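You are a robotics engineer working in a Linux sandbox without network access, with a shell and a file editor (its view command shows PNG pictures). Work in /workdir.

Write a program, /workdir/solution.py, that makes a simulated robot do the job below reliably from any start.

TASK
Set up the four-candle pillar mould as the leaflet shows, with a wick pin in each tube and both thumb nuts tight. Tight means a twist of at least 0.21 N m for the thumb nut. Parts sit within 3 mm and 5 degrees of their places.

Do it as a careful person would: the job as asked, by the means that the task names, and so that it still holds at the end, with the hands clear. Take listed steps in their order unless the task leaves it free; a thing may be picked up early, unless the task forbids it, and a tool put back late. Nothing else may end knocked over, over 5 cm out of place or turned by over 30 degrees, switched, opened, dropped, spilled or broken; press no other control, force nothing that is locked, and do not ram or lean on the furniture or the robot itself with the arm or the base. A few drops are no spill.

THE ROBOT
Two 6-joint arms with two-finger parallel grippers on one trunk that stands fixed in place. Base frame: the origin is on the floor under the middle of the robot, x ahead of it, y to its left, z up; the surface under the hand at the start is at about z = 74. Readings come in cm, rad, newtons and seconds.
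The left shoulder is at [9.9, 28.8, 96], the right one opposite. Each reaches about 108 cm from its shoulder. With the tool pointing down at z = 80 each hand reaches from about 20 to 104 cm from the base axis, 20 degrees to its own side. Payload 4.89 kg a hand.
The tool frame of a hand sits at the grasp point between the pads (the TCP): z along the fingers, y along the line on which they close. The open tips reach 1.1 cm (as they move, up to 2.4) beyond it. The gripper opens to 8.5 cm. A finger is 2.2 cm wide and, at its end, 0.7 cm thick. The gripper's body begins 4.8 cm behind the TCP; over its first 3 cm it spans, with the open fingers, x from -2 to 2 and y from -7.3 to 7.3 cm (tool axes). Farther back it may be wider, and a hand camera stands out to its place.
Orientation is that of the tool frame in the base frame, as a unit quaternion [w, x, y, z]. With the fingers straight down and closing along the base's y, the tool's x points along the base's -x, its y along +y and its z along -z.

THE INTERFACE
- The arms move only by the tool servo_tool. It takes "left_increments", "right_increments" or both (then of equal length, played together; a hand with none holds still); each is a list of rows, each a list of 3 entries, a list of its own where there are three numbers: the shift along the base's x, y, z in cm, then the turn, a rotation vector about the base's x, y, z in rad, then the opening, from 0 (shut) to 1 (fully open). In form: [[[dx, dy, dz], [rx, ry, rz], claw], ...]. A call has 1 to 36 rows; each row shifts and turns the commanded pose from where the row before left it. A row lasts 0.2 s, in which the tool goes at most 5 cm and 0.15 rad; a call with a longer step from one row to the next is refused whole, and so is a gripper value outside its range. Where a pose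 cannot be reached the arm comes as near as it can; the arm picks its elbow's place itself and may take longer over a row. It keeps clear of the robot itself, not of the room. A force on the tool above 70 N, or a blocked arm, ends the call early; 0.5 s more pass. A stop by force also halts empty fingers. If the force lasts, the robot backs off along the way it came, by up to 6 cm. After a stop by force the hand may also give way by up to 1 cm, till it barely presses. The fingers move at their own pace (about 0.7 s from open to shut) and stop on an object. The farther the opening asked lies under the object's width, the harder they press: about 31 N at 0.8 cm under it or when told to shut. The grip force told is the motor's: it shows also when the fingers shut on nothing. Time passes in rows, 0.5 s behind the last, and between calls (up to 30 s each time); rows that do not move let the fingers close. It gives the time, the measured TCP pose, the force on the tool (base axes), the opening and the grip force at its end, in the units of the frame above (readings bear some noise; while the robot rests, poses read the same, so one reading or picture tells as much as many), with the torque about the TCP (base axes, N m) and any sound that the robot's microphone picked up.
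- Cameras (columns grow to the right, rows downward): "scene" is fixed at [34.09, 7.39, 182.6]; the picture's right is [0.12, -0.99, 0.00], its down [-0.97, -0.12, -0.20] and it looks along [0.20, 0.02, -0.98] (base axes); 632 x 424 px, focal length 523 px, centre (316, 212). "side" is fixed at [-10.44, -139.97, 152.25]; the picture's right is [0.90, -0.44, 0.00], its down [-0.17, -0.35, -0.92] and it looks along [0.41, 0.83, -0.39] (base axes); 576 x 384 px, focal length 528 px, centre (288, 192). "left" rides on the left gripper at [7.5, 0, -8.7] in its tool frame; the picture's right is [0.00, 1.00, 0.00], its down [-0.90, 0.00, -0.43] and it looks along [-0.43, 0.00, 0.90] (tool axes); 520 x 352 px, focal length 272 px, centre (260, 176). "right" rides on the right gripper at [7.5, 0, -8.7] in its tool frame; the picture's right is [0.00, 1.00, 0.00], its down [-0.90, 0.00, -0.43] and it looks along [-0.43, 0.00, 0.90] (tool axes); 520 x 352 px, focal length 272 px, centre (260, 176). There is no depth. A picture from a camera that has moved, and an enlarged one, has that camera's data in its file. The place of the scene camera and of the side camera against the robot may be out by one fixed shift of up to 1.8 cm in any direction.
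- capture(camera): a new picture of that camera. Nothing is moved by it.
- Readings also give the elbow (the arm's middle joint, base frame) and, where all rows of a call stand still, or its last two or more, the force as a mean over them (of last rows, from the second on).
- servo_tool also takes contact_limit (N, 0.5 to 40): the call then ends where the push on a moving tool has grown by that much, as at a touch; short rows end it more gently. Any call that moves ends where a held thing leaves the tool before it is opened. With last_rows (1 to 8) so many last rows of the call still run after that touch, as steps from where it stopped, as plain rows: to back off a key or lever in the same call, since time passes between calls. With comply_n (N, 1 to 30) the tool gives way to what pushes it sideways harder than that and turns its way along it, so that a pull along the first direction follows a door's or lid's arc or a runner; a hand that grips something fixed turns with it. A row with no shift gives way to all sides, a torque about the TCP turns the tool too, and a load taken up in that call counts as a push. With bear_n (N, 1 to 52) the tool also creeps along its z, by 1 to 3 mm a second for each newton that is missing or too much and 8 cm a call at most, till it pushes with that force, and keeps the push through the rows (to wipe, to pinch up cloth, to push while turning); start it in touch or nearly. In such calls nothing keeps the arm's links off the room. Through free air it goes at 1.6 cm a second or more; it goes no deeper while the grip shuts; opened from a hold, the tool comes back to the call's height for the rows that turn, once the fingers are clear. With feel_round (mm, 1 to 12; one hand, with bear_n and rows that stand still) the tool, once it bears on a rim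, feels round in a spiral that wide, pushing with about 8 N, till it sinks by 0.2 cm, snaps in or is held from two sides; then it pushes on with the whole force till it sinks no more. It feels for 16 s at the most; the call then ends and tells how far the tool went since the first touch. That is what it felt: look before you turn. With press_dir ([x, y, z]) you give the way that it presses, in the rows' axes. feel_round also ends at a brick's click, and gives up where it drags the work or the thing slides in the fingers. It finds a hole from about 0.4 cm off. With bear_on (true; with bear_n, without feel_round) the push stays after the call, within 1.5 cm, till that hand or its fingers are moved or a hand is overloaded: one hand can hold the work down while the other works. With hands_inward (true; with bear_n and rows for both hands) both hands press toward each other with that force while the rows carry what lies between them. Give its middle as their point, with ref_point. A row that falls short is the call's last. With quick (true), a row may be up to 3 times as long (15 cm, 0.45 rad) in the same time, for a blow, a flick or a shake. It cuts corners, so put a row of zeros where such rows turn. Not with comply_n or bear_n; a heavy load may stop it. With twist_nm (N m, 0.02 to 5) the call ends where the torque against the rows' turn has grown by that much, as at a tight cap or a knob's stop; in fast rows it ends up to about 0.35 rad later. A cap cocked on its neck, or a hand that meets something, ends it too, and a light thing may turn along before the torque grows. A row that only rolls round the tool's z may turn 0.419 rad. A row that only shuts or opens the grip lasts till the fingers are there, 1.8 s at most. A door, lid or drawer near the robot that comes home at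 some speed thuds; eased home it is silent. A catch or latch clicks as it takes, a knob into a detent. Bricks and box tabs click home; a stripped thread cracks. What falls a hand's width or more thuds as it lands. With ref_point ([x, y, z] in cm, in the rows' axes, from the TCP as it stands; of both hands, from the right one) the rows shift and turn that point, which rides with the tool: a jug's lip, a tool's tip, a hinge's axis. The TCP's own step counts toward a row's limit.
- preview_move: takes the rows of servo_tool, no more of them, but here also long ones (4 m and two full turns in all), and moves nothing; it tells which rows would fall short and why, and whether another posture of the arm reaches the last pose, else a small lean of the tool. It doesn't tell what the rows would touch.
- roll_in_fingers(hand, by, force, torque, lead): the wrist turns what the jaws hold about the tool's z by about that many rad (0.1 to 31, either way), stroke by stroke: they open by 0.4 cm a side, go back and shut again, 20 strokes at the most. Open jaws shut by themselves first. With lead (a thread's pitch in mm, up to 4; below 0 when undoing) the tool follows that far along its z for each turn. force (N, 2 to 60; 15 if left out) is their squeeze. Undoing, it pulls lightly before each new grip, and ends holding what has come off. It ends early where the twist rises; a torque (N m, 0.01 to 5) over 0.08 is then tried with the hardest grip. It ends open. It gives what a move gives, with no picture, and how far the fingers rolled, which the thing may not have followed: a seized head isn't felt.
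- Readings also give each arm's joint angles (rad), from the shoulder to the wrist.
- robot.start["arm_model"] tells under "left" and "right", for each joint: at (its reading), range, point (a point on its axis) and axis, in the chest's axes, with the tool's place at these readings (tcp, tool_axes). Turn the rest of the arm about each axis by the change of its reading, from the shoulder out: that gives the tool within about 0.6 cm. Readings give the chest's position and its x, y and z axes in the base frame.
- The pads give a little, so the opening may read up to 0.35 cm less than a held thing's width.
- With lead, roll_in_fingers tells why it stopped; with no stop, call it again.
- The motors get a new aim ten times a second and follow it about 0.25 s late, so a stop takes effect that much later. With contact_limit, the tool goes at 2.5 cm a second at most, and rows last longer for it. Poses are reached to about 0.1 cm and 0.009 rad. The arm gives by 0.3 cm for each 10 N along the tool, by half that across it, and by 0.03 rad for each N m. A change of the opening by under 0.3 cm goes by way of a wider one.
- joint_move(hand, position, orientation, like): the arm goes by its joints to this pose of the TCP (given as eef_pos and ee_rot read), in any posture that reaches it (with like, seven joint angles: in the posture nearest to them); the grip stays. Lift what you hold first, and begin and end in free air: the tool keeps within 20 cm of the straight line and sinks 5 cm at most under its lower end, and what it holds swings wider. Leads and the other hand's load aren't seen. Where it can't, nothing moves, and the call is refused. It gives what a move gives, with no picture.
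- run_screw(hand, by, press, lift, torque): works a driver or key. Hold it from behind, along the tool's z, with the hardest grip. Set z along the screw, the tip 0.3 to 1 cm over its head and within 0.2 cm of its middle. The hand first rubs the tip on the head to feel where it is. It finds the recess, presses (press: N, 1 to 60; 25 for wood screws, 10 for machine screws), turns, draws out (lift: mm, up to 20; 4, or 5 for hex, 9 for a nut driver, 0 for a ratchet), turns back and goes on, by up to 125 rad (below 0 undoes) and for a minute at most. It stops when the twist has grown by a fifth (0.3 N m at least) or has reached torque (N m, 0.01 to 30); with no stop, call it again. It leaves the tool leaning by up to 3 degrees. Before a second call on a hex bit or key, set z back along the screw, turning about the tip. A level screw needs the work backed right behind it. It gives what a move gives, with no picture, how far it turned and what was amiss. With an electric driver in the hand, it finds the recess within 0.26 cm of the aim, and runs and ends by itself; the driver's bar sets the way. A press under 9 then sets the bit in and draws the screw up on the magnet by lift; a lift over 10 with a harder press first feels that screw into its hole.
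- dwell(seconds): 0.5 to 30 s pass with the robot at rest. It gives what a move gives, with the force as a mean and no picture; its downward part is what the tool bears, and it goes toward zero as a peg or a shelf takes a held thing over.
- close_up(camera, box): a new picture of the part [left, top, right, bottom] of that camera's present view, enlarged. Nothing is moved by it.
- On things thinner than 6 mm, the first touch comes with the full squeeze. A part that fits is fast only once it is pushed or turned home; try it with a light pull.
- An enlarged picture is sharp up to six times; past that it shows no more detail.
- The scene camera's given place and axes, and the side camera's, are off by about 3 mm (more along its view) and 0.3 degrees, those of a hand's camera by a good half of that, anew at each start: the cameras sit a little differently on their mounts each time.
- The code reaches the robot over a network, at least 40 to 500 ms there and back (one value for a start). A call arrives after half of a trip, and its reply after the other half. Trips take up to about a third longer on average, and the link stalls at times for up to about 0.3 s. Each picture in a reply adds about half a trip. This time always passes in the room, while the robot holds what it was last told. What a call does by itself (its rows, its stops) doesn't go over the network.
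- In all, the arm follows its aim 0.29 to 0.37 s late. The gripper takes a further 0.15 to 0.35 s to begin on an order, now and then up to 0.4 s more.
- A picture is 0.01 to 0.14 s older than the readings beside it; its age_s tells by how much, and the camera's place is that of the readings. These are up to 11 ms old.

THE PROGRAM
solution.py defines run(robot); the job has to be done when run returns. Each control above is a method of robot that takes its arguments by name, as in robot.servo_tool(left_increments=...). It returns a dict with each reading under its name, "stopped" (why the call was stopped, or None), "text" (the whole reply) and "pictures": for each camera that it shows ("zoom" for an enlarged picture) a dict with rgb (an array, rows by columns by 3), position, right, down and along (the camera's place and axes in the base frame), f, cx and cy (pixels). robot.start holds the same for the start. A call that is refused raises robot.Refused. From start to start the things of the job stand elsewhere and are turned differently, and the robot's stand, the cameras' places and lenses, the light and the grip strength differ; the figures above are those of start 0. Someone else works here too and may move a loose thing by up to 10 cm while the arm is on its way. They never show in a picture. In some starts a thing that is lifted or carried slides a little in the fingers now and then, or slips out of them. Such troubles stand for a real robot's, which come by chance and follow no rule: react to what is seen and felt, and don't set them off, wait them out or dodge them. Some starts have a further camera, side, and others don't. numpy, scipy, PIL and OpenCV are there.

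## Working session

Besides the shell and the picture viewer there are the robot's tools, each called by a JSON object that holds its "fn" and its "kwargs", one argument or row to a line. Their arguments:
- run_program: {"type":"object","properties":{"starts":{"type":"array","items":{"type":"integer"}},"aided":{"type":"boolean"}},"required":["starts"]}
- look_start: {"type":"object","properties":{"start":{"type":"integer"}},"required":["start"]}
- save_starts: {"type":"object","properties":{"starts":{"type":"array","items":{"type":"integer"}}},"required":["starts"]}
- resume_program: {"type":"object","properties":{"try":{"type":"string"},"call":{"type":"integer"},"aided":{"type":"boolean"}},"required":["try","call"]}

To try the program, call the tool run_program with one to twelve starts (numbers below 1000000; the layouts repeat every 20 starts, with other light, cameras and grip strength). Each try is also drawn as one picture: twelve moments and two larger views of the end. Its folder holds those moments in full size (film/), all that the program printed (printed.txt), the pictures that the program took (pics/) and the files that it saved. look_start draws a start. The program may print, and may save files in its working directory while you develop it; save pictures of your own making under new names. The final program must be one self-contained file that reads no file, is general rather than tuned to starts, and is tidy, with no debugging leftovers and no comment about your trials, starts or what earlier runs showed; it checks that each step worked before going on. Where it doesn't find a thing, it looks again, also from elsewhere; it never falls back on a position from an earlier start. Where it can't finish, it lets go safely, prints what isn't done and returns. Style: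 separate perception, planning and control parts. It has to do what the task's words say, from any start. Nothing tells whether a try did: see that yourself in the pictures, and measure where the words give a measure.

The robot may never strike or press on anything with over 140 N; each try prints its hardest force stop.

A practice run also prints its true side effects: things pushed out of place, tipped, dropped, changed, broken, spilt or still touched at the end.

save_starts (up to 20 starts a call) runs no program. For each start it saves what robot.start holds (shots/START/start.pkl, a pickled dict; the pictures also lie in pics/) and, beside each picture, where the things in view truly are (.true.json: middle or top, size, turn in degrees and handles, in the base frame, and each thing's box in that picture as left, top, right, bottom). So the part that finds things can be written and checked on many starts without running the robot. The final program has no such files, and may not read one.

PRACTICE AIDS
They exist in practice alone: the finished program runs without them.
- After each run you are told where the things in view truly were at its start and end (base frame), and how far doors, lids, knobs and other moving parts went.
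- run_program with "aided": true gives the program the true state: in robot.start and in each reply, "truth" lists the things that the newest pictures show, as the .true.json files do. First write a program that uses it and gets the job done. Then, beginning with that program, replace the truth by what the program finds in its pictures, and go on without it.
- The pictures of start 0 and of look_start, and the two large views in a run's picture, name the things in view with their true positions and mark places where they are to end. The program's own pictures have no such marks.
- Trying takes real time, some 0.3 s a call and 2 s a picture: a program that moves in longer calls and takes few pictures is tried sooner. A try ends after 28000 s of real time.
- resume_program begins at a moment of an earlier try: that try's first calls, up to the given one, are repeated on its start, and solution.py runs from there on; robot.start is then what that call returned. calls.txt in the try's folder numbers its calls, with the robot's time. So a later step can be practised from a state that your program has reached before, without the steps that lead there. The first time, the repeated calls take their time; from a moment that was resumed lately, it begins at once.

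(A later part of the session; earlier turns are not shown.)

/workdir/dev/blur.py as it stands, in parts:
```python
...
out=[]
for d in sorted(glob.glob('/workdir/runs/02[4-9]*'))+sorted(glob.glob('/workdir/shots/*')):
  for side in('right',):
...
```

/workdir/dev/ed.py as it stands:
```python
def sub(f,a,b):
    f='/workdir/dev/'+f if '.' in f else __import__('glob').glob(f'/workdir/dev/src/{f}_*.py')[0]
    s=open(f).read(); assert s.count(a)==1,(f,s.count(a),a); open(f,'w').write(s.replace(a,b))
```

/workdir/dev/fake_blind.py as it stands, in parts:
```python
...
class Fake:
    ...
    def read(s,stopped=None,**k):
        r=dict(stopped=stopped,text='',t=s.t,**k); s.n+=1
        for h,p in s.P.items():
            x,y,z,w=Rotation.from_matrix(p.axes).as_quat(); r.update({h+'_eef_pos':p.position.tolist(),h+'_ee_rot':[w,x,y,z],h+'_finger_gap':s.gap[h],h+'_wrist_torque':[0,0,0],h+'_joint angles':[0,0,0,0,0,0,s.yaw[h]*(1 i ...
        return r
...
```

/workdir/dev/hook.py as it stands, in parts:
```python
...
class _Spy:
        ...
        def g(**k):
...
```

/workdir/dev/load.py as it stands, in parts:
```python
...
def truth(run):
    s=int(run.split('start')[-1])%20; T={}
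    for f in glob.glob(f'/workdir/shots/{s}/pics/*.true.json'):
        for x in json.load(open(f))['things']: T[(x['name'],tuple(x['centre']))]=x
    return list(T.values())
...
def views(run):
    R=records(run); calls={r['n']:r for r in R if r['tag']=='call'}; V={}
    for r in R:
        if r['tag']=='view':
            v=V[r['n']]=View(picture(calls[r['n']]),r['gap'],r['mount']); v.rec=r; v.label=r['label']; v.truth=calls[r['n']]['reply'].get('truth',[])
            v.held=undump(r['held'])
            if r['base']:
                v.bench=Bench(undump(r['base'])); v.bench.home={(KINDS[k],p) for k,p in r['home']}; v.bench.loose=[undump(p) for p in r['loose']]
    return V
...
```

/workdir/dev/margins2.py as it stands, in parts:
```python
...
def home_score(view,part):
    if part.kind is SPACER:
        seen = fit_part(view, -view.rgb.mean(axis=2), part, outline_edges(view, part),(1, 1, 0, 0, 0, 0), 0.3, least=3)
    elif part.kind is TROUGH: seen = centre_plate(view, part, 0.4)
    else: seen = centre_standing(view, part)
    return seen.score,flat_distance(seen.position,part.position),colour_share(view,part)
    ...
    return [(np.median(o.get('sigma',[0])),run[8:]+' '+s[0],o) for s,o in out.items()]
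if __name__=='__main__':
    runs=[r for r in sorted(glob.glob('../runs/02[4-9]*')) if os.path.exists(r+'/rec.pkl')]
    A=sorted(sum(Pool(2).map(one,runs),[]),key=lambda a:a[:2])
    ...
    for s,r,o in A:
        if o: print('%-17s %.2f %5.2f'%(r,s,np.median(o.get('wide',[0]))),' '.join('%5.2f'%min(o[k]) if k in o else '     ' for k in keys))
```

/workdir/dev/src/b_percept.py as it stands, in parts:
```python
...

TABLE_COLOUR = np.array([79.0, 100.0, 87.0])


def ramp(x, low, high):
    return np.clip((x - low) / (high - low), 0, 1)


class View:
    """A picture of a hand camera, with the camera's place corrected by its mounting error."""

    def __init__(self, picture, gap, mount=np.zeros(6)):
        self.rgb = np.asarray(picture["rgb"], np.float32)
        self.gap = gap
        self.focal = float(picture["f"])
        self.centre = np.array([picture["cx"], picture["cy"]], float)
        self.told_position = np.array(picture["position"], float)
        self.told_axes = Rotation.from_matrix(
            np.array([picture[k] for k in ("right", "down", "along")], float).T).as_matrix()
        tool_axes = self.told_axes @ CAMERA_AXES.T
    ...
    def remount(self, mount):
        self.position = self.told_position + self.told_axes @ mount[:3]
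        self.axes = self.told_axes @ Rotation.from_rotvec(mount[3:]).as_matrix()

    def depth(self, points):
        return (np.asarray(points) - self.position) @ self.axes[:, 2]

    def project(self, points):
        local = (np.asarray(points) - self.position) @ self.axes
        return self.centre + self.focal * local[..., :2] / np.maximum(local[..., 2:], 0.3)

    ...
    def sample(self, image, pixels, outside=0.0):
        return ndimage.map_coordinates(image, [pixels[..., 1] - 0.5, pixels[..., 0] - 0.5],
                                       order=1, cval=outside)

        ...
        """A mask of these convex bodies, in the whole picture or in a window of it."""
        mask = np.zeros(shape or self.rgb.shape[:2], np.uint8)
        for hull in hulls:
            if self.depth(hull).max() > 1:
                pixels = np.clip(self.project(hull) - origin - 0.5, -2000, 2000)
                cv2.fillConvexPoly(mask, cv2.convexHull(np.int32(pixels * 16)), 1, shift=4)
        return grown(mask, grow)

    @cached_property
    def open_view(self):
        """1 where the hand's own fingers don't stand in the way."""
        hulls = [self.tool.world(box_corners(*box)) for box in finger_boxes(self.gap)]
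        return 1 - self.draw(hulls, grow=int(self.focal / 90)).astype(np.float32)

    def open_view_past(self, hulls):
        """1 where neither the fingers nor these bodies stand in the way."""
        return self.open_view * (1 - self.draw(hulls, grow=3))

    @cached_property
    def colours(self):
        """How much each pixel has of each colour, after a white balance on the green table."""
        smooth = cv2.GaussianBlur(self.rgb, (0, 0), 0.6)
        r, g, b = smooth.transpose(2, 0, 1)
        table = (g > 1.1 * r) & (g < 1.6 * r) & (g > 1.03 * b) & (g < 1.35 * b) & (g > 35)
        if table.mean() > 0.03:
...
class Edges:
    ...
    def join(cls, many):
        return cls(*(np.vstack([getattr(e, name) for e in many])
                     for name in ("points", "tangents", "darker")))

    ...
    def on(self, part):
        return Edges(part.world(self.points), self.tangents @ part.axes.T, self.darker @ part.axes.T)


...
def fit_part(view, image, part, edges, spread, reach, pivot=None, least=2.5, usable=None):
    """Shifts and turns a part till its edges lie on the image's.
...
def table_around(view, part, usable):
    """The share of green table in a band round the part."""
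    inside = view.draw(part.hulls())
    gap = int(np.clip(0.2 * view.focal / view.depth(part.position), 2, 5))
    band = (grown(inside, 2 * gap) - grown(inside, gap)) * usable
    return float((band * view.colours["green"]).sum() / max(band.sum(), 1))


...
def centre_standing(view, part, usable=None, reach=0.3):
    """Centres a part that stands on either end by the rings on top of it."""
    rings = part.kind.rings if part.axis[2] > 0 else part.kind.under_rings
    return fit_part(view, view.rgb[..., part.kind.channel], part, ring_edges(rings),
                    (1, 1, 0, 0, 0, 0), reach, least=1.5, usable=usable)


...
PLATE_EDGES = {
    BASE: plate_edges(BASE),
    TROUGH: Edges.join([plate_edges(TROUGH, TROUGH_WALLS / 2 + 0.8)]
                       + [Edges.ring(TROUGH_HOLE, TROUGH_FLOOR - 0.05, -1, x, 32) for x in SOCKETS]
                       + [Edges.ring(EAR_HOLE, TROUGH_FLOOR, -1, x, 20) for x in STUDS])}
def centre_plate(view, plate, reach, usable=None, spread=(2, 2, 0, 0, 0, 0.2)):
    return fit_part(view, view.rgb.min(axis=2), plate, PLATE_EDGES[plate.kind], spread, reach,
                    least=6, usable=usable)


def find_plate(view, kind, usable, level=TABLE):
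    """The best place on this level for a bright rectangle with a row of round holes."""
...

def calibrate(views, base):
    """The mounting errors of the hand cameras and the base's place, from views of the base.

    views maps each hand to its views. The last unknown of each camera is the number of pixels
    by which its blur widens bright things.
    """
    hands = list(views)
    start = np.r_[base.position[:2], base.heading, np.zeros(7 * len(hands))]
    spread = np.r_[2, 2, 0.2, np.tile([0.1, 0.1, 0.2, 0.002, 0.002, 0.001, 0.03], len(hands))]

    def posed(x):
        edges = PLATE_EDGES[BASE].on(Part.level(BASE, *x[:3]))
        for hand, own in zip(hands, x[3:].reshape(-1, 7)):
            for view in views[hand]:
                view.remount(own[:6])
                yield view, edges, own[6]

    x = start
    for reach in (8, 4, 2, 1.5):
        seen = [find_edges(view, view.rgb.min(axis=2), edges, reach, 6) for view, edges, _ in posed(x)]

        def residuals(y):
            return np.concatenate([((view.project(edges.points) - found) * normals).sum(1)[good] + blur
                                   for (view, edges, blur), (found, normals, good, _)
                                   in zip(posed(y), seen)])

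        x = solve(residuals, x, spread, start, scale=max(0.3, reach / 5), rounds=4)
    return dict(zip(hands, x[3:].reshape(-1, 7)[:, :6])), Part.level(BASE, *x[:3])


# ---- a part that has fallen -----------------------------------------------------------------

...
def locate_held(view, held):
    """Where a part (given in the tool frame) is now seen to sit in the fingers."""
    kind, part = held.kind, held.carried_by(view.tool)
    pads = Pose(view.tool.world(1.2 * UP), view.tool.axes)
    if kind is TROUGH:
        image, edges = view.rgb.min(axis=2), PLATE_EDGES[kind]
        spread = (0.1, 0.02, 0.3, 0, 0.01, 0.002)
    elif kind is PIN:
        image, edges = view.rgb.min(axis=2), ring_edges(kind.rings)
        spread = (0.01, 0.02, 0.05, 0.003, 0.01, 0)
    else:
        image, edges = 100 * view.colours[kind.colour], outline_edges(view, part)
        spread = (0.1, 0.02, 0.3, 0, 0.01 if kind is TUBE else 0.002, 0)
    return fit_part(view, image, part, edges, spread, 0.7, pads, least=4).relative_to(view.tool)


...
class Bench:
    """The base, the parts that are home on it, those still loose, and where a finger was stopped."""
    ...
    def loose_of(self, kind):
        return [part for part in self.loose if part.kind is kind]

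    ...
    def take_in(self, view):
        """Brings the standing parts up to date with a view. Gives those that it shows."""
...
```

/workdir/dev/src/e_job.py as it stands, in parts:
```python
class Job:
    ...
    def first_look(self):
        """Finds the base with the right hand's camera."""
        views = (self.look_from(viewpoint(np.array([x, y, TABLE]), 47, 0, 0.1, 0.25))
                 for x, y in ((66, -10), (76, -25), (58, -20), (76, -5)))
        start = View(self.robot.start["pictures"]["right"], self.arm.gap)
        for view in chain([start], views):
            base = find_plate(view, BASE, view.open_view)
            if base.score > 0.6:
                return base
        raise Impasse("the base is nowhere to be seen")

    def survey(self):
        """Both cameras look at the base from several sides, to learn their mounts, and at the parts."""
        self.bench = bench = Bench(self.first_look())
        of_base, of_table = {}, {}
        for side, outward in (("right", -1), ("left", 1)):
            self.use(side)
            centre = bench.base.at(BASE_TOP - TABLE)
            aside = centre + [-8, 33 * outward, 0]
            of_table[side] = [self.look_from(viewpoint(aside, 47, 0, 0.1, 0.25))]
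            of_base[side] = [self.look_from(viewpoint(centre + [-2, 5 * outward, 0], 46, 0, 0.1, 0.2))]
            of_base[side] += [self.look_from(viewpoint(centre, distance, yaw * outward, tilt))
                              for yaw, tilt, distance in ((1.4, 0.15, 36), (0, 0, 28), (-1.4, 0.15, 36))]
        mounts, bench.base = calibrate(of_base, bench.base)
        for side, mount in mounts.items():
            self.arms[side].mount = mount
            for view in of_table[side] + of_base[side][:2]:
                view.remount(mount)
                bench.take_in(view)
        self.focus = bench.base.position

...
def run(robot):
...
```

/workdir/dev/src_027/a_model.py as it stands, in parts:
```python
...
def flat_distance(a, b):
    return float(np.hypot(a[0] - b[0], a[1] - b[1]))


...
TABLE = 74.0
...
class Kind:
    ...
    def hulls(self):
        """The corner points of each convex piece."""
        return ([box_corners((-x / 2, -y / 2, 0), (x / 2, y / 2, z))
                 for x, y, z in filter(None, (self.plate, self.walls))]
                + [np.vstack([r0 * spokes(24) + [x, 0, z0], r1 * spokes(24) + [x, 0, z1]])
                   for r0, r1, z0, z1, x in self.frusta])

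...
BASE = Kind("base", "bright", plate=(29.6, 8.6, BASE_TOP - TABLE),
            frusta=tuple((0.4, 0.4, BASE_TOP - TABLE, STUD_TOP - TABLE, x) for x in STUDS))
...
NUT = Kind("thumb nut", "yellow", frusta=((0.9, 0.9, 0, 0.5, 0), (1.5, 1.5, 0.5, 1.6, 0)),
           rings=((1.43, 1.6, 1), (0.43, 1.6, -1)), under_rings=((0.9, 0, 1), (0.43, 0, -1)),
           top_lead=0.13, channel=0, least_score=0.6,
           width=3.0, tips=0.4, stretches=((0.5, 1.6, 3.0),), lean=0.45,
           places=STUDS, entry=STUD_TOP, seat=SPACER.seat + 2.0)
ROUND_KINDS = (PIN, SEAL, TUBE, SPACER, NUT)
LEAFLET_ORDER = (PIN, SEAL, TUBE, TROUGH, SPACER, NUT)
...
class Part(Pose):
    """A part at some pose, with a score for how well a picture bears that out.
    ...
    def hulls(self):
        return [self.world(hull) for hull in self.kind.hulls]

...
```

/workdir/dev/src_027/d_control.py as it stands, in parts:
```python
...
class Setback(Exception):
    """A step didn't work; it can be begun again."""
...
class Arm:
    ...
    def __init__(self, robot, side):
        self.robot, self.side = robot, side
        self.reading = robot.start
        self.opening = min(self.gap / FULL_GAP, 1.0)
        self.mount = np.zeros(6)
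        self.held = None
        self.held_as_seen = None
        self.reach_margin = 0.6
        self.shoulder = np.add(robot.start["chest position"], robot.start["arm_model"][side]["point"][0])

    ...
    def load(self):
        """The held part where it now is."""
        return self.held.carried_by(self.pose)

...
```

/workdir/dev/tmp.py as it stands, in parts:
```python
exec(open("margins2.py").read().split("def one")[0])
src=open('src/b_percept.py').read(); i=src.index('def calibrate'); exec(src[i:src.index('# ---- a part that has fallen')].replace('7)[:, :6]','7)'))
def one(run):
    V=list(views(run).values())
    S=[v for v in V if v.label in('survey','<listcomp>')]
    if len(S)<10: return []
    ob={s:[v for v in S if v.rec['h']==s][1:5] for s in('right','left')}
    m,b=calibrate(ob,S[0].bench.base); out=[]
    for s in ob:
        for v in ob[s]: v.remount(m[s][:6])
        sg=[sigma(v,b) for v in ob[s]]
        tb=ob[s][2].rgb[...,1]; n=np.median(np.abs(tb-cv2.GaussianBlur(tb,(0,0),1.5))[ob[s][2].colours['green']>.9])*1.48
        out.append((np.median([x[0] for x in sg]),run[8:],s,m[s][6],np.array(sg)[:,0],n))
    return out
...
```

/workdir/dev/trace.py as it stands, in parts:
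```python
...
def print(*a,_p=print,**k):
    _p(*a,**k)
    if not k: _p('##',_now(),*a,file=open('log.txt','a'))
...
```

```bash
cd /workdir/dev; cat > margins3.py <<'E'
exec(open("margins2.py").read().split("if __name__")[0])
src=open('src/b_percept.py').read(); i=src.index('def calibrate'); exec(src[i:src.index('# ---- a part that has fallen')].replace('7)[:, :6]','7)'))
_views=views
EXTRA=float(sys.argv[1]); K=float(sys.argv[2]); Z=float(sys.argv[3]); SG=float(sys.argv[4])
def views(run):
    V=_views(run); rng=np.random.default_rng(0)
    if EXTRA:
        for v in V.values(): v.rgb=np.float32(np.round(255*cv2.GaussianBlur((v.rgb/255)**2.2,(0,0),EXTRA)**(1/2.2)+rng.normal(0,.8,v.rgb.shape)).clip(0,255))
    S=[v for v in V.values() if v.label in('survey','<listcomp>')]
    ob={s:[v for v in S if v.rec['h']==s][1:5] for s in('right','left')}
    m,b=calibrate(ob,S[0].bench.base)
    for v in V.values():
        a=K*max(m[v.rec['h']][6]-Z,0); L=(v.rgb/255)**2.2
        v.rgb=np.float32(255*np.maximum(L+a*(L-cv2.GaussianBlur(L,(0,0),SG)),0.5*L)**(1/2.2))
    return V
runs=['../runs/'+r for r in '025_start105 025_start72 025_start40 028_start1412 025_start39 026_start43'.split()]
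A=sorted(sum(Pool(2).map(one,runs),[]),key=lambda a:a[1])
N=[k.name[-4:] for k in LEAFLET_ORDER]
keys=['base','dbase']+['S'+n for n in N]+['up']+['H'+n for n in N]+['Hd','Hc','Hcp']+['h'+n for n in N[:4]]
print(' '*29+' '.join('%5s'%k for k in keys))
for s,r,o in A:
    if o: print('%-17s %.2f %5.2f'%(r,s,np.median(o.get('wide',[0]))),' '.join('%5.2f'%min(o[k]) if k in o else '     ' for k in keys))
E
for a in "0 4 0.13 1.0" "0.55 0 0 1" "0.55 4 0.13 1.0" ; do echo $a; python3 margins3.py $a; done
```

```text
0 4 0.13 1.0
                              base dbase S pin Sseal Stube Sough Seeve S nut    up H pin Hseal Htube Hough Heeve H nut    Hd    Hc   Hcp h pin hseal htube hough
025_start105 l    0.83  0.15  0.90 -0.11  0.96  0.60  0.88  0.90  0.64  0.95  0.39  0.44  0.71  0.73  0.60  0.56       -0.16  0.60  0.96  0.96  0.78  0.59  0.76
025_start105 r    0.84  0.17  0.90 -0.09  0.96        0.95        0.62  0.80  0.32  0.44        0.67        0.55       -0.13  0.59  0.99  0.98        0.68      
025_start39 l     0.75  0.13  0.99 -0.07  0.94  0.72                          0.29  0.50  0.69                         -0.10  0.84  0.97  0.96  0.84            
025_start39 r     0.81  0.14  0.89 -0.11  0.94        0.90  0.78  0.61  0.91  0.36  0.52        0.69  0.63  0.53       -0.13  0.62  0.97  0.98        0.45  0.66
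025_start40 l     0.87  0.11  0.85 -0.08  0.96  0.61  0.81                    0.42  0.40  0.67  0.80                   -0.09  0.65  0.97  0.96  0.78  0.66      
025_start40 r     0.00  0.00  0.90 -0.06              0.88  0.94  0.49  0.94  0.30              0.59  0.83  0.69       -0.13  0.55                    0.66  0.84
025_start72 l     0.41 -0.02  0.96 -0.06  0.94  0.74                          0.52  0.71  0.69                         -0.08  0.89  0.91  0.92  0.75            
025_start72 r     0.86  0.20  0.82 -0.12  0.96  0.69  0.84  0.78  0.36  0.81  0.23  0.46  0.77  0.73  0.61  0.53       -0.17  0.55  0.99  0.90  0.76  0.61  0.57
026_start43 l     0.85  0.18  0.96 -0.09  0.96  0.72                          0.41  0.50  0.62                         -0.12  0.85  0.95  0.98  0.79            
026_start43 r     0.60  0.10  0.90 -0.11  0.96        0.84  0.93  0.59  0.98  0.28  0.58        0.62  0.79  0.66       -0.13  0.59  0.94  0.98        0.55  0.81
028_start1412 l   0.71  0.12  0.98 -0.07  0.98  0.67                          0.45  0.50  0.74                         -0.11  0.88  0.95  0.94  0.73            
028_start1412 r   0.84  0.17  0.90 -0.12  0.96  0.88  0.88  0.80  0.54  0.89  0.36  0.48  0.83  0.69  0.62  0.56       -0.11  0.51  0.97  0.96  0.90  0.65  0.68
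0.55 0 0 1
                              base dbase S pin Sseal Stube Sough Seeve S nut    up H pin Hseal Htube Hough Heeve H nut    Hd    Hc   Hcp h pin hseal htube hough
025_start105 l    1.05  0.29  0.72 -0.11  0.98  0.49  0.88  0.55  0.65  0.45  0.16  0.40  0.54  0.72  0.56  0.49       -0.17  0.61  1.00  0.94  0.76  0.59  0.59
025_start105 r    1.10  0.30  0.81 -0.11  0.94        0.94        0.57  0.55  0.20  0.42        0.68        0.60       -0.13  0.59  1.00  0.96        0.59      
025_start39 l     0.96  0.23  0.94 -0.09  0.96  0.58                          0.20  0.46  0.60                         -0.11  0.81  1.00  0.94  0.83            
025_start39 r     1.05  0.26  0.62 -0.13  0.96        0.88  0.57  0.54  0.52  0.12  0.44        0.69  0.60  0.52       -0.14  0.63  1.00  0.98        0.45  0.58
025_start40 l     1.07  0.20  0.89 -0.08  0.92  0.42  0.68                    0.27  0.40  0.54  0.78                   -0.08  0.65  1.00  0.94  0.77  0.59      
025_start40 r     0.00  0.00  0.90 -0.07              0.91  0.83  0.47  0.93  0.30              0.59  0.79  0.60       -0.13  0.56                    0.63  0.70
025_start72 l     0.63  0.17  0.95 -0.06  0.96  0.73                          0.52  0.58  0.69                         -0.09  0.85  0.98  0.98  0.80            
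025_start72 r     1.09  0.30  0.66 -0.14  0.94  0.45  0.80  0.51  0.47  0.53  0.11  0.44  0.60  0.74  0.54  0.50       -0.17  0.55  1.00  0.90  0.78  0.56  0.50
026_start43 l     1.06  0.29  0.70 -0.11  0.92  0.54                          0.22  0.40  0.46                         -0.12  0.82  1.00  0.94  0.81            
026_start43 r     0.77  0.20  0.90 -0.12  0.98        0.86  0.83  0.57  0.97  0.35  0.50        0.64  0.75  0.64       -0.13  0.60  0.97  0.98        0.55  0.76
028_start1412 l   0.92  0.22  0.95 -0.08  0.98  0.52                          0.35  0.46  0.67                         -0.11  0.86  0.99  0.94  0.69            
028_start1412 r   1.05  0.28  0.66 -0.11  0.94  0.62  0.83  0.55  0.53  0.54  0.20  0.46  0.70  0.73  0.54  0.55       -0.13  0.51  0.99  0.94  0.84  0.51  0.60
0.55 4 0.13 1.0
                              base dbase S pin Sseal Stube Sough Seeve S nut    up H pin Hseal Htube Hough Heeve H nut    Hd    Hc   Hcp h pin hseal htube hough
025_start105 l    0.91  0.21  0.90 -0.11  0.96  0.54  0.90  0.86  0.69  0.86  0.16  0.42  0.62  0.68  0.58  0.51       -0.17  0.60  0.98  0.96  0.76  0.63  0.73
025_start105 r    0.91  0.25  0.90 -0.10  0.96        0.97        0.60  0.70  0.22  0.40        0.68        0.60       -0.13  0.59  0.99  0.94        0.66      
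025_start39 l     0.87  0.19  0.97 -0.08  0.94  0.60                          0.23  0.46  0.66                         -0.11  0.83  0.98  0.96  0.84            
025_start39 r     0.92  0.22  0.87 -0.12  0.96        0.90  0.69  0.60  0.60  0.16  0.48        0.68  0.61  0.50       -0.14  0.62  0.99  0.98        0.48  0.63
025_start40 l     0.95  0.17  0.89 -0.08  0.94  0.47  0.71                    0.30  0.38  0.60  0.80                   -0.10  0.65  0.99  0.94  0.76  0.66      
025_start40 r     0.00  0.00  0.90 -0.06              0.92  0.90  0.47  0.93  0.30              0.61  0.82  0.61       -0.13  0.55                    0.63  0.78
025_start72 l     0.61  0.15  0.95 -0.06  0.96  0.73                          0.50  0.58  0.69                         -0.08  0.86  0.96  0.98  0.79            
025_start72 r     0.94  0.27  0.72 -0.13  0.94  0.50  0.82  0.69  0.41  0.57  0.15  0.46  0.67  0.74  0.56  0.53       -0.17  0.55  0.99  0.90  0.82  0.54  0.55
026_start43 l     0.92  0.25  0.88 -0.10  0.92  0.64                          0.34  0.44  0.60                         -0.12  0.84  0.97  0.96  0.77            
026_start43 r     0.72  0.18  0.90 -0.12  0.98        0.84  0.87  0.55  0.98  0.28  0.50        0.64  0.76  0.65       -0.13  0.60  0.95  0.98        0.55  0.78
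028_start1412 l   0.83  0.20  0.97 -0.07  0.96  0.61                          0.44  0.44  0.72                         -0.11  0.87  0.97  0.94  0.69            
028_start1412 r   0.92  0.22  0.72 -0.12  0.94  0.80  0.85  0.74  0.55  0.64  0.20  0.48  0.75  0.73  0.56  0.56       -0.11  0.51  0.98  0.94  0.86  0.51  0.65
```

```bash
cd /workdir/dev; for a in "0 8 0.12 1.0" "0.55 8 0.12 1.0" "0 12 0.12 0.8" ; do echo $a; python3 margins3.py $a; done
```

```text
0 8 0.12 1.0
                              base dbase S pin Sseal Stube Sough Seeve S nut    up H pin Hseal Htube Hough Heeve H nut    Hd    Hc   Hcp h pin hseal htube hough
025_start105 l    0.72  0.04  0.90 -0.12  0.96  0.65  0.90  0.94  0.56  0.97  0.29  0.48  0.72  0.68  0.65  0.61       -0.16  0.59  0.92  0.96  0.78  0.59  0.84
025_start105 r    0.77  0.05  0.90 -0.08  0.94        0.94        0.62  0.95  0.30  0.48        0.64        0.58       -0.14  0.59  0.97  0.98        0.73      
025_start39 l     0.67  0.07  0.99 -0.06  0.94  0.76                          0.30  0.50  0.71                         -0.10  0.85  0.94  0.98  0.82            
025_start39 r     0.78  0.05  0.89 -0.10  0.96        0.88  0.90  0.56  0.94  0.29  0.60        0.67  0.67  0.55       -0.13  0.61  0.95  0.98        0.48  0.71
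025_start40 l     0.83  0.02  0.83 -0.09  0.94  0.68  0.86                    0.46  0.46  0.68  0.77                   -0.09  0.65  0.94  0.96  0.76  0.73      
025_start40 r     0.00  0.00  0.90 -0.06              0.86  0.95  0.49  0.94  0.29              0.60  0.83  0.69       -0.13  0.55                    0.63  0.88
025_start72 l     0.41 -0.02  0.96 -0.06  0.94  0.74                          0.52  0.71  0.69                         -0.08  0.89  0.91  0.92  0.75            
025_start72 r     0.78  0.11  0.89 -0.12  0.96  0.73  0.86  0.91  0.36  0.96  0.30  0.46  0.79  0.72  0.64  0.60       -0.17  0.55  0.97  0.94  0.76  0.61  0.68
026_start43 l     0.77  0.08  0.95 -0.09  0.96  0.75                          0.46  0.52  0.70                         -0.12  0.86  0.92  0.98  0.79            
026_start43 r     0.58  0.09  0.90 -0.11  0.96        0.84  0.93  0.59  0.98  0.28  0.62        0.62  0.79  0.66       -0.13  0.59  0.93  0.98        0.55  0.82
028_start1412 l   0.67  0.09  0.98 -0.08  0.98  0.67                          0.48  0.50  0.72                         -0.11  0.88  0.93  0.94  0.71            
028_start1412 r   0.74  0.08  0.90 -0.12  0.98  0.88  0.86  0.90  0.51  0.96  0.31  0.52  0.83  0.69  0.65  0.65       -0.10  0.51  0.94  0.96  0.90  0.66  0.76
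0.55 8 0.12 1.0
                              base dbase S pin Sseal Stube Sough Seeve S nut    up H pin Hseal Htube Hough Heeve H nut    Hd    Hc   Hcp h pin hseal htube hough
025_start105 l    0.81  0.09  0.90 -0.11  0.96  0.60  0.91  0.95  0.64  0.96  0.25  0.44  0.68  0.67  0.59  0.56       -0.16  0.59  0.94  0.96  0.78  0.63  0.82
025_start105 r    0.87  0.11  0.90 -0.09  0.96        0.96        0.59  0.94  0.37  0.42        0.64        0.56       -0.13  0.59  0.98  0.98        0.61      
025_start39 l     0.77  0.11  0.99 -0.07  0.94  0.71                          0.36  0.48  0.66                         -0.10  0.84  0.96  0.96  0.83            
025_start39 r     0.83  0.09  0.89 -0.11  0.96        0.90  0.89  0.56  0.93  0.28  0.50        0.67  0.64  0.58       -0.14  0.61  0.96  0.98        0.48  0.66
025_start40 l     0.91  0.06  0.83 -0.09  0.96  0.57  0.81                    0.36  0.46  0.66  0.80                   -0.10  0.65  0.96  0.96  0.73  0.71      
025_start40 r     0.00  0.00  0.90 -0.06              0.89  0.94  0.42  0.94  0.30              0.61  0.83  0.63       -0.13  0.55                    0.63  0.85
025_start72 l     0.54  0.10  0.96 -0.06  0.96  0.73                          0.53  0.60  0.69                         -0.08  0.86  0.93  0.98  0.78            
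025_start72 r     0.88  0.15  0.89 -0.12  0.96  0.53  0.82  0.87  0.38  0.94  0.26  0.46  0.71  0.71  0.61  0.56       -0.17  0.55  0.98  0.94  0.80  0.59  0.65
026_start43 l     0.87  0.13  0.97 -0.09  0.96  0.69                          0.38  0.42  0.64                         -0.12  0.85  0.94  0.98  0.77            
026_start43 r     0.67  0.13  0.90 -0.11  0.96        0.83  0.94  0.54  0.98  0.29  0.54        0.62  0.77  0.66       -0.13  0.59  0.92  0.98        0.57  0.83
028_start1412 l   0.76  0.12  0.97 -0.08  0.98  0.66                          0.46  0.48  0.74                         -0.11  0.87  0.94  0.94  0.71            
028_start1412 r   0.84  0.13  0.90 -0.12  0.96  0.85  0.89  0.88  0.44  0.95  0.30  0.46  0.80  0.71  0.61  0.60       -0.11  0.51  0.96  0.96  0.86  0.51  0.70
0 12 0.12 0.8
                              base dbase S pin Sseal Stube Sough Seeve S nut    up H pin Hseal Htube Hough Heeve H nut    Hd    Hc   Hcp h pin hseal htube hough
025_start105 l    0.69  0.03  0.90 -0.12  0.96  0.66  0.89  0.94  0.55  0.98  0.30  0.48  0.74  0.68  0.66  0.64       -0.16  0.59  0.92  0.96  0.78  0.59  0.83
025_start105 r    0.74  0.01  0.90 -0.08  0.94        0.93        0.62  0.95  0.30  0.50        0.64        0.60       -0.14  0.59  0.97  0.98        0.71      
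025_start39 l     0.64  0.05  0.99 -0.06  0.94  0.76                          0.33  0.50  0.70                         -0.10  0.85  0.94  0.98  0.82            
025_start39 r     0.76  0.04  0.89 -0.10  0.96        0.88  0.91  0.56  0.96  0.32  0.60        0.69  0.67  0.55       -0.13  0.60  0.95  0.98        0.48  0.74
025_start40 l     0.80 -0.00  0.83 -0.09  0.94  0.71  0.85                    0.54  0.46  0.72  0.77                   -0.09  0.65  0.94  0.96  0.76  0.73      
025_start40 r     0.00  0.00  0.90 -0.06              0.85  0.95  0.50  0.94  0.29              0.61  0.83  0.69       -0.13  0.55                    0.63  0.88
025_start72 l     0.41 -0.02  0.96 -0.06  0.94  0.74                          0.52  0.71  0.69                         -0.08  0.89  0.91  0.92  0.75            
025_start72 r     0.74  0.08  0.89 -0.13  0.96  0.75  0.85  0.91  0.39  0.96  0.30  0.50  0.80  0.69  0.63  0.61       -0.17  0.55  0.96  0.94  0.76  0.63  0.70
026_start43 l     0.74  0.06  0.92 -0.08  0.96  0.76                          0.46  0.52  0.70                         -0.11  0.86  0.91  0.98  0.79            
026_start43 r     0.58  0.09  0.90 -0.11  0.96        0.84  0.93  0.59  0.98  0.28  0.62        0.62  0.79  0.67       -0.13  0.59  0.93  0.98        0.55  0.82
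028_start1412 l   0.64  0.07  0.98 -0.08  0.98  0.67                          0.47  0.50  0.72                         -0.11  0.88  0.93  0.94  0.71            
028_start1412 r   0.71  0.05  0.90 -0.12  0.98  0.88  0.85  0.90  0.52  0.96  0.30  0.52  0.83  0.68  0.67  0.65       -0.10  0.51  0.93  0.96  0.90  0.66  0.76
```

```bash
cd /workdir/dev; cp -r src src_028; grep -n "\.rgb\|mount" src/*.py; cat > tmp.py <<'E'
from ed import sub
import re
sub('b','''TABLE_COLOUR = np.array([79.0, 100.0, 87.0])
''','''TABLE_COLOUR = np.array([79.0, 100.0, 87.0])
UNCALIBRATED = np.r_[np.zeros(6), 0.2]
''')
sub('b','''    """A picture of a hand camera, with the camera's place corrected by its mounting error."""

    def __init__(self, picture, gap, mount=np.zeros(6)):''','''    """A picture of a hand camera, corrected by the camera's errors.

    mount holds them: a shift, a turn, and the pixels by which its blur widens bright things.
    """

    def __init__(self, picture, gap, mount=UNCALIBRATED):''')
sub('b','''Rotation.from_rotvec(mount[3:]).as_matrix()
''','''Rotation.from_rotvec(mount[3:6]).as_matrix()
        self.blur = float(mount[6])
''')
sub('b','''    @cached_property
    def colours(self):''','''    @cached_property
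    def sharp(self):
        """The picture with the blur of a soft lens taken out, so that edges lie where they belong."""
        light = (self.rgb / 255) ** 2.2
        detail = light - cv2.GaussianBlur(light, (0, 0), 0.9)
        return 255 * np.maximum(light + 3 * ramp(self.blur, 0.12, 0.43) * detail, light / 2) ** (1 / 2.2)

    @cached_property
    def colours(self):''')
sub('b','fit_part(view, view.rgb[..., part','fit_part(view, view.sharp[..., part')
sub('b','fit_part(view, view.rgb.min(axis=2), plate','fit_part(view, view.sharp.min(axis=2), plate')
sub('b','view.rgb.min(axis=2), PLATE_EDGES[kind]','view.sharp.min(axis=2), PLATE_EDGES[kind]')
sub('b','view.rgb.min(axis=2), ring_edges','view.sharp.min(axis=2), ring_edges')
sub('b','-view.rgb.mean(axis=2)','-view.sharp.mean(axis=2)')
sub('b','''def calibrate(views, base):
    """The mounting errors of the hand cameras and the base's place, from views of the base.

    views maps each hand to its views. The last unknown of each camera is the number of pixels
    by which its blur widens bright things.
    """
''','''def sight_base(view):
    """The base in the view of a camera that isn't calibrated, and may be nearer or farther than told."""
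    base = find_plate(view, BASE, view.open_view)
    return replace(base, score=centre_plate(view, base, 0.5, spread=(1, 1, 1, 0, 0, 0.1)).score)


def calibrate(views, base):
    """The errors of the hand cameras and the base's place, from each hand's views of the base."""
''')
sub('b','x[3:].reshape(-1, 7)[:, :6])), Part','x[3:].reshape(-1, 7))), Part')
sub('d','self.mount = np.zeros(6)','self.mount = UNCALIBRATED')
sub('e','''        for view in chain([start], views):
            base = find_plate(view, BASE, view.open_view)
''','''        for base in map(sight_base, chain([start], views)):
''')
sub('e','''            for view in of_table[side] + of_base[side][:2]:
                view.remount(mount)
                bench.take_in(view)
''','''            for view in of_table[side] + of_base[side]:
                view.remount(mount)
            if np.median([centre_plate(view, bench.base, 0.2).score for view in of_base[side]]) < 0.6:
                raise Setback("the views of the base don't agree")
            for view in of_table[side] + of_base[side][:2]:
                bench.take_in(view)
''')
E
python3 tmp.py; sed -i "s/r\['gap'\],r\['mount'\])/r['gap'],np.r_[r['mount'],0][:7])/" load.py
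cat > first.py <<'E'
exec(open("load.py").read())
from multiprocessing import Pool
cv2.setNumThreads(1)
def one(f):
    p=json.load(open(f[:-4]+'.json')); p['rgb']=np.array(Image.open(f).convert('RGB'))
    v=View(p,8.5); b=sight_base(v)
    vis=(v.sample(v.open_view,v.project(PLATE_EDGES[BASE].on(b).points))>.9).mean()
    return f,b.position,b.heading,b.score,vis
D=sorted(glob.glob('/workdir/runs/02[4-9]*'))+sorted(glob.glob('/workdir/shots/*'))
R=Pool(2).map(one,[f for d in D for s in('right','left') for f in glob.glob(f'{d}/pics/000_{s}.png')])
good=[];bad=[]
for f,p,h,s,vis in R:
    e=np.hypot((p[0]-63+2.5)%5-2.5,(p[1]-4+2.5)%5-2.5); ok=e<.9 and abs(h-np.pi/2)<.03 and 60<p[0]<75 and -18<p[1]<6
    (good if ok else bad).append((round(s,2),f[9:-4].replace('pics/000_',''),round(e,2),round(vis,2),p[:2].round(1)))
print(len(good),len(bad)); k=lambda g:g[:2]
print(*sorted([g for g in good if 'right' in g[1]],key=k)[:8],sep='\n'); print('max err',np.sort([g[2] for g in good if 'right' in g[1]])[-8:]); print(*sorted(bad,key=k)[-8:],sep='\n'); print([b for b in bad if 'right' in b[1]])
E
time python3 first.py
```

```text
src/b_percept.py:14:    """A picture of a hand camera, with the camera's place corrected by its mounting error."""
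src/b_percept.py:16:    def __init__(self, picture, gap, mount=np.zeros(6)):
src/b_percept.py:17:        self.rgb = np.asarray(picture["rgb"], np.float32)
src/b_percept.py:26:        self.remount(mount)
src/b_percept.py:28:    def remount(self, mount):
src/b_percept.py:29:        self.position = self.told_position + self.told_axes @ mount[:3]
src/b_percept.py:30:        self.axes = self.told_axes @ Rotation.from_rotvec(mount[3:]).as_matrix()
src/b_percept.py:50:        mask = np.zeros(shape or self.rgb.shape[:2], np.uint8)
src/b_percept.py:70:        smooth = cv2.GaussianBlur(self.rgb, (0, 0), 0.6)
src/b_percept.py:282:    return fit_part(view, view.rgb[..., part.kind.channel], part, ring_edges(rings),
src/b_percept.py:346:    return fit_part(view, view.rgb.min(axis=2), plate, PLATE_EDGES[plate.kind], spread, reach,
src/b_percept.py:376:    """The mounting errors of the hand cameras and the base's place, from views of the base.
src/b_percept.py:389:                view.remount(own[:6])
src/b_percept.py:394:        seen = [find_edges(view, view.rgb.min(axis=2), edges, reach, 6) for view, edges, _ in posed(x)]
src/b_percept.py:547:        image, edges = view.rgb.min(axis=2), PLATE_EDGES[kind]
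src/b_percept.py:550:        image, edges = view.rgb.min(axis=2), ring_edges(kind.rings)
src/b_percept.py:581:        seen = fit_part(view, -view.rgb.mean(axis=2), part, outline_edges(view, part),
src/d_control.py:32:        self.mount = np.zeros(6)
src/d_control.py:65:        return View(picture, self.gap, self.mount)
src/e_job.py:58:        """Both cameras look at the base from several sides, to learn their mounts, and at the parts."""
src/e_job.py:69:        mounts, bench.base = calibrate(of_base, bench.base)
src/e_job.py:70:        for side, mount in mounts.items():
src/e_job.py:71:            self.arms[side].mount = mount
src/e_job.py:73:                view.remount(mount)
209 79
(0.89, 'shots/14/right', np.float64(0.22), np.float64(1.0), array([62.8, -0.9]))
(0.93, 'runs/027_start934/right', np.float64(0.23), np.float64(1.0), array([63. , -1.2]))
(0.95, 'runs/028_start1566/right', np.float64(0.05), np.float64(0.94), array([68., -6.]))
(0.95, 'runs/028_start1637/right', np.float64(0.21), np.float64(0.98), array([67.8, -1. ]))
(0.95, 'shots/17/right', np.float64(0.34), np.float64(0.84), array([67.7, -0.9]))
(0.95, 'shots/5009/right', np.float64(0.27), np.float64(0.89), array([68.1,  3.7]))
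(0.95, 'shots/5050/right', np.float64(0.26), np.float64(0.92), array([62.8,  3.9]))
(0.95, 'shots/5057/right', np.float64(0.26), np.float64(0.87), array([68.2, -0.8]))
max err [0.35 0.35 0.37 0.37 0.37 0.39 0.39 0.53]
(0.76, 'shots/5062/left', np.float64(0.51), np.float64(0.61), array([117.8,  29.5]))
(0.81, 'shots/5089/left', np.float64(0.26), np.float64(0.62), array([67.9,  8.8]))
(0.83, 'runs/028_start1523/left', np.float64(1.03), np.float64(0.61), array([117.9,  30. ]))
(0.83, 'shots/0/left', np.float64(2.03), np.float64(1.0), array([113.6,  42.1]))
(0.83, 'shots/18/left', np.float64(1.73), np.float64(0.61), array([117.9,  35.7]))
(0.83, 'shots/5005/left', np.float64(2.05), np.float64(0.61), array([46.6, 40.4]))
(0.83, 'shots/5061/left', np.float64(2.25), np.float64(0.61), array([117.8,  36.2]))
(0.89, 'shots/5065/left', np.float64(2.46), np.float64(0.5), array([46.8, 41.2]))
[]
real	0m31.867s
user	0m59.977s
sys	0m1.475s
```

```bash
cd /workdir/dev; cat > tmp.py <<'E'
from ed import sub
sub('b','''    return replace(base, score=centre_plate(view, base, 0.5, spread=(1, 1, 1, 0, 0, 0.1)).score)
''','''    outline = centre_plate(view, base, 0.5, spread=(1, 1, 1, 0, 0, 0.1)).score
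    return replace(base, score=outline * table_around(view, base, view.open_view))
''')
E
python3 tmp.py; python3 first.py; grep -n "find_plate\|calibrate\|mount\|centre_plate\|first_look\|survey" fake.py
```

```text
209 79
(0.82, 'runs/026_start105/right', np.float64(0.23), np.float64(0.85), array([73. ,  4.2]))
(0.82, 'shots/5061/right', np.float64(0.11), np.float64(0.87), array([68.1, -1. ]))
(0.83, 'shots/5021/right', np.float64(0.28), np.float64(0.88), array([68.2, -0.9]))
(0.84, 'runs/028_start1637/right', np.float64(0.21), np.float64(0.98), array([67.8, -1. ]))
(0.84, 'shots/5005/right', np.float64(0.37), np.float64(0.84), array([72.7,  3.8]))
(0.84, 'shots/5045/right', np.float64(0.33), np.float64(0.85), array([72.7,  3.9]))
(0.85, 'shots/14/right', np.float64(0.22), np.float64(1.0), array([62.8, -0.9]))
(0.85, 'shots/17/right', np.float64(0.34), np.float64(0.84), array([67.7, -0.9]))
max err [0.35 0.35 0.37 0.37 0.37 0.39 0.39 0.53]
(0.58, 'shots/5062/left', np.float64(0.51), np.float64(0.61), array([117.8,  29.5]))
(0.63, 'shots/5028/left', np.float64(1.1), np.float64(0.78), array([73. , -9.9]))
(0.63, 'shots/5061/left', np.float64(2.25), np.float64(0.61), array([117.8,  36.2]))
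(0.64, 'runs/028_start1523/left', np.float64(1.03), np.float64(0.61), array([117.9,  30. ]))
(0.67, 'shots/5065/left', np.float64(2.46), np.float64(0.5), array([46.8, 41.2]))
(0.71, 'shots/5009/left', np.float64(0.28), np.float64(0.7), array([68. ,  9.3]))
(0.74, 'shots/5069/left', np.float64(0.09), np.float64(0.7), array([67.9,  9. ]))
(0.78, 'shots/5089/left', np.float64(0.26), np.float64(0.62), array([67.9,  8.8]))
[]
10:        v=View(d['pictures']['right'],8.5); s.base=find_plate(v,BASE,v.open_view)
88:def survey(j):
90:Arm.look=lambda a:V(a); Bench.take_in=take_in; Bench.follow_base=Bench.seek_base=lambda *a:True; Job.survey=survey
```

```bash
cd /workdir/dev; cat > tmp.py <<'E'
from ed import sub
sub('e','''        """Finds the base with the right hand's camera."""
''','''        """Finds the base with a hand's camera: before anything has moved, in the picture at hand."""
''')
sub('e','''        start = View(self.robot.start["pictures"]["right"], self.arm.gap)
        for base in map(sight_base, chain([start], views)):
            if base.score > 0.6:''','''        at_hand = [] if self.bench else [View(self.robot.start["pictures"]["right"], self.arm.gap)]
        for base in map(sight_base, chain(at_hand, views)):
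            if base.score > 0.7:''')
E
python3 tmp.py; cat > surv.py <<'E'
exec(open("load.py").read())
import os
from multiprocessing import Pool
cv2.setNumThreads(1)
def judge(parts,T):
    bad=[]
    for p in parts:
        d=[flat_distance(p.position,x['centre']) for x in T if p.kind.name[-4:] in x['name']]
        if min(d+[9])>(.6 if p.kind is not NUT else 99): bad.append((p.kind.name,p.position[:2].round(1),round(p.score,2),round(min(d+[9]),2)))
    return bad
def one(run):
    S=[v for v in views(run).values() if v.label in('survey','<listcomp>')]
    if len(S)<10: return ''
    A={s:[v for v in S if v.rec['h']==s] for s in('right','left')}
    m,b=calibrate({s:A[s][1:5] for s in A},S[0].bench.base); B=Bench(b); sc=[]
    for s in A:
        for v in A[s]: v.remount(m[s])
        sc.append(np.median([centre_plate(v,b,.2).score for v in A[s][1:5]]))
        for v in A[s][:3]: B.take_in(v)
    return f"{run[8:]} {np.round(sc,2)} {[len(B.loose_of(k)) for k in LEAFLET_ORDER]} {judge(B.loose,truth(run))}"
def shot(d):
    V=[]
    for s in('right','left'):
        f=f'{d}/pics/000_{s}'; p=json.load(open(f+'.json')); p['rgb']=np.array(Image.open(f+'.png').convert('RGB')); V.append(View(p,8.5))
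    T=truth('start'+d.split('/')[-1]); base=sight_base(V[0]); out=[];n=0
    for v in V:
        B=Bench(base); seen=B.take_in(v); out+=[('FALSE',)+b for b in judge(seen,T)]
        us=v.open_view_past(base.hulls())
        for x in T:
            k=[k for k in ROUND_KINDS if k.name[-4:] in x['name']]
            if not k: continue
            p=Part(np.r_[x['centre'][:2],TABLE],kind=k[0])
            if flat_distance(p.position,v.position)>14 or v.sample(us,v.project(np.vstack(p.hulls()))).min()<.9: continue
            n+=1
            if not any(q.kind is p.kind and flat_distance(q.position,p.position)<.7 for q in seen): out.append(('miss',p.kind.name,v.project(p.position).round(),round(v.depth(p.position))))
    return d[9:],n,out
if __name__=='__main__':
    P=Pool(2)
    print(*P.map(one,[r for r in sorted(glob.glob('../runs/02[4-9]*')) if os.path.exists(r+'/rec.pkl')]),sep='\n')
    R=P.map(shot,sorted(glob.glob('/workdir/shots/*'))); print(sum(r[1] for r in R)); print(*[r for r in R if r[2]],sep='\n')
E
time python3 surv.py
```

```text
multiprocessing.pool.RemoteTraceback: 
"""
Traceback (most recent call last):
  File "/workdir/dev/surv.py", line 15, in one
    m,b=calibrate({s:A[s][1:5] for s in A},S[0].bench.base); B=Bench(b); sc=[]
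        ~~~~~~~~~^^^^^^^^^^^^^^^^^^^^^^^^^^^^^^^^^^^^^^^^^^
  File "<string>", line 724, in calibrate
  File "<string>", line 719, in posed
  File "<string>", line 350, in remount
IndexError: index 6 is out of bounds for axis 0 with size 6
"""

The above exception was the direct cause of the following exception:

Traceback (most recent call last):
  File "/workdir/dev/surv.py", line 39, in <module>
    print(*P.map(one,[r for r in sorted(glob.glob('../runs/02[4-9]*')) if os.path.exists(r+'/rec.pkl')]),sep='\n')
           ~~~~~^^^^^^^^^^^^^^^^^^^^^^^^^^^^^^^^^^^^^^^^^^^^^^^^^^^^^^^^^^^^^^^^^^^^^^^^^^^^^^^^^^^^^^^^
IndexError: index 6 is out of bounds for axis 0 with size 6

real	0m2.545s
user	0m3.936s
sys	0m0.710s
```

```bash
cd /workdir/dev; cat > tmp.py <<'E'
from ed import sub
sub('b','''        for hand, own in zip(hands, x[3:].reshape(-1, 7)):
            for view in views[hand]:
                view.remount(own[:6])
                yield view, edges, own[6]
''','''        for hand, mount in zip(hands, x[3:].reshape(-1, 7)):
            for view in views[hand]:
                view.remount(mount)
                yield view, edges
''')
sub('b','for view, edges, _ in posed(x)]','for view, edges in posed(x)]')
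sub('b','''            return np.concatenate([((view.project(edges.points) - found) * normals).sum(1)[good] + blur
                                   for (view, edges, blur), (found, normals, good, _)
                                   in zip(posed(y), seen)])
''','''            return np.concatenate([
                ((view.project(edges.points) - found) * normals).sum(1)[good] + view.blur
                for (view, edges), (found, normals, good, _) in zip(posed(y), seen)])
''')
E
python3 tmp.py; time python3 surv.py
```

```text
024_start33 [0.97 0.97] [4, 4, 4, 1, 2, 2] []
024_start35 [0.97 0.97] [4, 4, 4, 1, 2, 2] []
024_start37 [0.96 0.96] [4, 4, 4, 1, 2, 2] []
024_start49 [0.96 0.97] [4, 4, 4, 1, 2, 2] []
025_start105 [0.97 0.97] [4, 4, 4, 1, 2, 2] []
025_start38 [0.97 0.97] [4, 4, 4, 1, 2, 2] []
025_start39 [0.97 0.97] [4, 4, 4, 1, 2, 2] []
025_start40 [0.97 0.97] [4, 4, 4, 1, 2, 2] []
025_start43 [0.97 0.97] [4, 4, 4, 1, 2, 2] []
025_start44 [0.96 0.96] [4, 4, 4, 1, 2, 2] []
025_start46 [0.97 0.97] [4, 4, 4, 1, 2, 2] []
025_start72 [0.97 0.97] [4, 4, 4, 1, 2, 2] []
026_start105 [0.97 0.97] [4, 4, 4, 1, 2, 2] []
026_start35 [0.97 0.97] [4, 4, 4, 1, 2, 2] []
026_start43 [0.97 0.97] [4, 4, 4, 1, 2, 2] []
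026_start49 [0.97 0.97] [4, 4, 4, 1, 2, 2] []
028_start1412 [0.96 0.96] [4, 4, 4, 1, 2, 2] []
028_start1501 [0.97 0.98] [4, 4, 4, 1, 2, 2] []

028_start1545 [0.97 0.96] [4, 4, 4, 1, 2, 2] []

028_start1584 [0.97 0.97] [4, 4, 4, 1, 2, 2] []
028_start1613 [0.97 0.96] [4, 4, 4, 1, 2, 2] []
028_start1637 [0.97 0.97] [4, 4, 4, 1, 2, 2] []
410
('shots/0', 5, [('miss', 'tube', array([244.,  67.]), 39)])
('shots/10', 3, [('FALSE', 'seal', array([68.8, 25.9]), 0.46, 1.25)])
('shots/16', 2, [('FALSE', 'wick pin', array([67.3, 19.5]), 0.96, 0.63), ('FALSE', 'seal', array([74. , 18.5]), 0.96, 0.65)])
('shots/3', 4, [('FALSE', 'pouring trough', array([80.3,  0.9]), 0.57, 5.01)])
('shots/5000', 4, [('miss', 'tube', array([283.,  73.]), 41)])
('shots/5008', 1, [('FALSE', 'spacer sleeve', array([ 64.4, -48.4]), 0.69, 0.65)])
('shots/5013', 6, [('FALSE', 'pouring trough', array([ 79. , -15.5]), 0.66, 5.56)])
('shots/5019', 3, [('FALSE', 'seal', array([83.3, 28. ]), 0.89, 0.64)])
('shots/5029', 8, [('miss', 'tube', array([259.,  49.]), 30), ('FALSE', 'pouring trough', array([84.6, -0.6]), 0.74, 5.34)])
('shots/5030', 4, [('FALSE', 'wick pin', array([59.8, 25.3]), 0.96, 0.61)])
('shots/5031', 2, [('FALSE', 'wick pin', array([62.6,  6. ]), 0.94, 0.64), ('FALSE', 'wick pin', array([72.2, 10.9]), 0.94, 0.82), ('FALSE', 'spacer sleeve', array([ 93.9, -25.4]), 0.57, 0.62)])
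('shots/5032', 1, [('FALSE', 'pouring trough', array([90.1, -5. ]), 0.49, 0.94), ('FALSE', 'tube', array([ 88.7, -36.6]), 0.6, 0.64)])
('shots/5038', 4, [('FALSE', 'wick pin', array([63.6, 34.5]), 0.84, 0.76), ('FALSE', 'seal', array([51.1, 23.3]), 0.96, 0.69), ('FALSE', 'seal', array([63.1, 21.7]), 0.83, 0.71), ('FALSE', 'seal', array([84.7, -1. ]), 0.53, 0.63)])
('shots/5048', 3, [('FALSE', 'spacer sleeve', array([ 79. , -61.3]), 0.4, 0.71)])
('shots/5054', 2, [('FALSE', 'seal', array([71.7, 17.7]), 0.7, 0.64)])
('shots/5055', 2, [('miss', 'tube', array([245.,  53.]), 39)])
('shots/5071', 5, [('FALSE', 'spacer sleeve', array([62. , -7.2]), 0.5, 0.74)])
('shots/5076', 2, [('FALSE', 'tube', array([57.2,  6.9]), 0.37, 3.89)])
('shots/5077', 5, [('miss', 'tube', array([264.,  66.]), 40)])
('shots/5084', 2, [('FALSE', 'pouring trough', array([88.3, -9. ]), 0.66, 5.36)])
('shots/5085', 3, [('FALSE', 'seal', array([89. , 30.3]), 0.36, 1.72)])
('shots/5092', 5, [('FALSE', 'tube', array([ 60.5, -15.6]), 0.35, 3.31)])
('shots/5093', 4, [('FALSE', 'tube', array([87. , -8.7]), 0.39, 0.86)])
('shots/5096', 5, [('FALSE', 'wick pin', array([62.4, 26. ]), 0.96, 0.74), ('FALSE', 'seal', array([85.1, 30.6]), 1.0, 0.63), ('FALSE', 'spacer sleeve', array([91.2, -5.9]), 0.4, 0.76)])
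('shots/5098', 4, [('FALSE', 'tube', array([ 83.1, -14.9]), 0.67, 0.72)])
('shots/6', 5, [('FALSE', 'pouring trough', array([80.4, -3.9]), 0.51, 5.36)])
('shots/7', 6, [('FALSE', 'pouring trough', array([82.5, -9.3]), 0.6, 0.61), ('FALSE', 'tube', array([ 87.9, -30.1]), 0.51, 0.81)])
real	1m18.179s
user	2m23.972s
sys	0m2.703s
```

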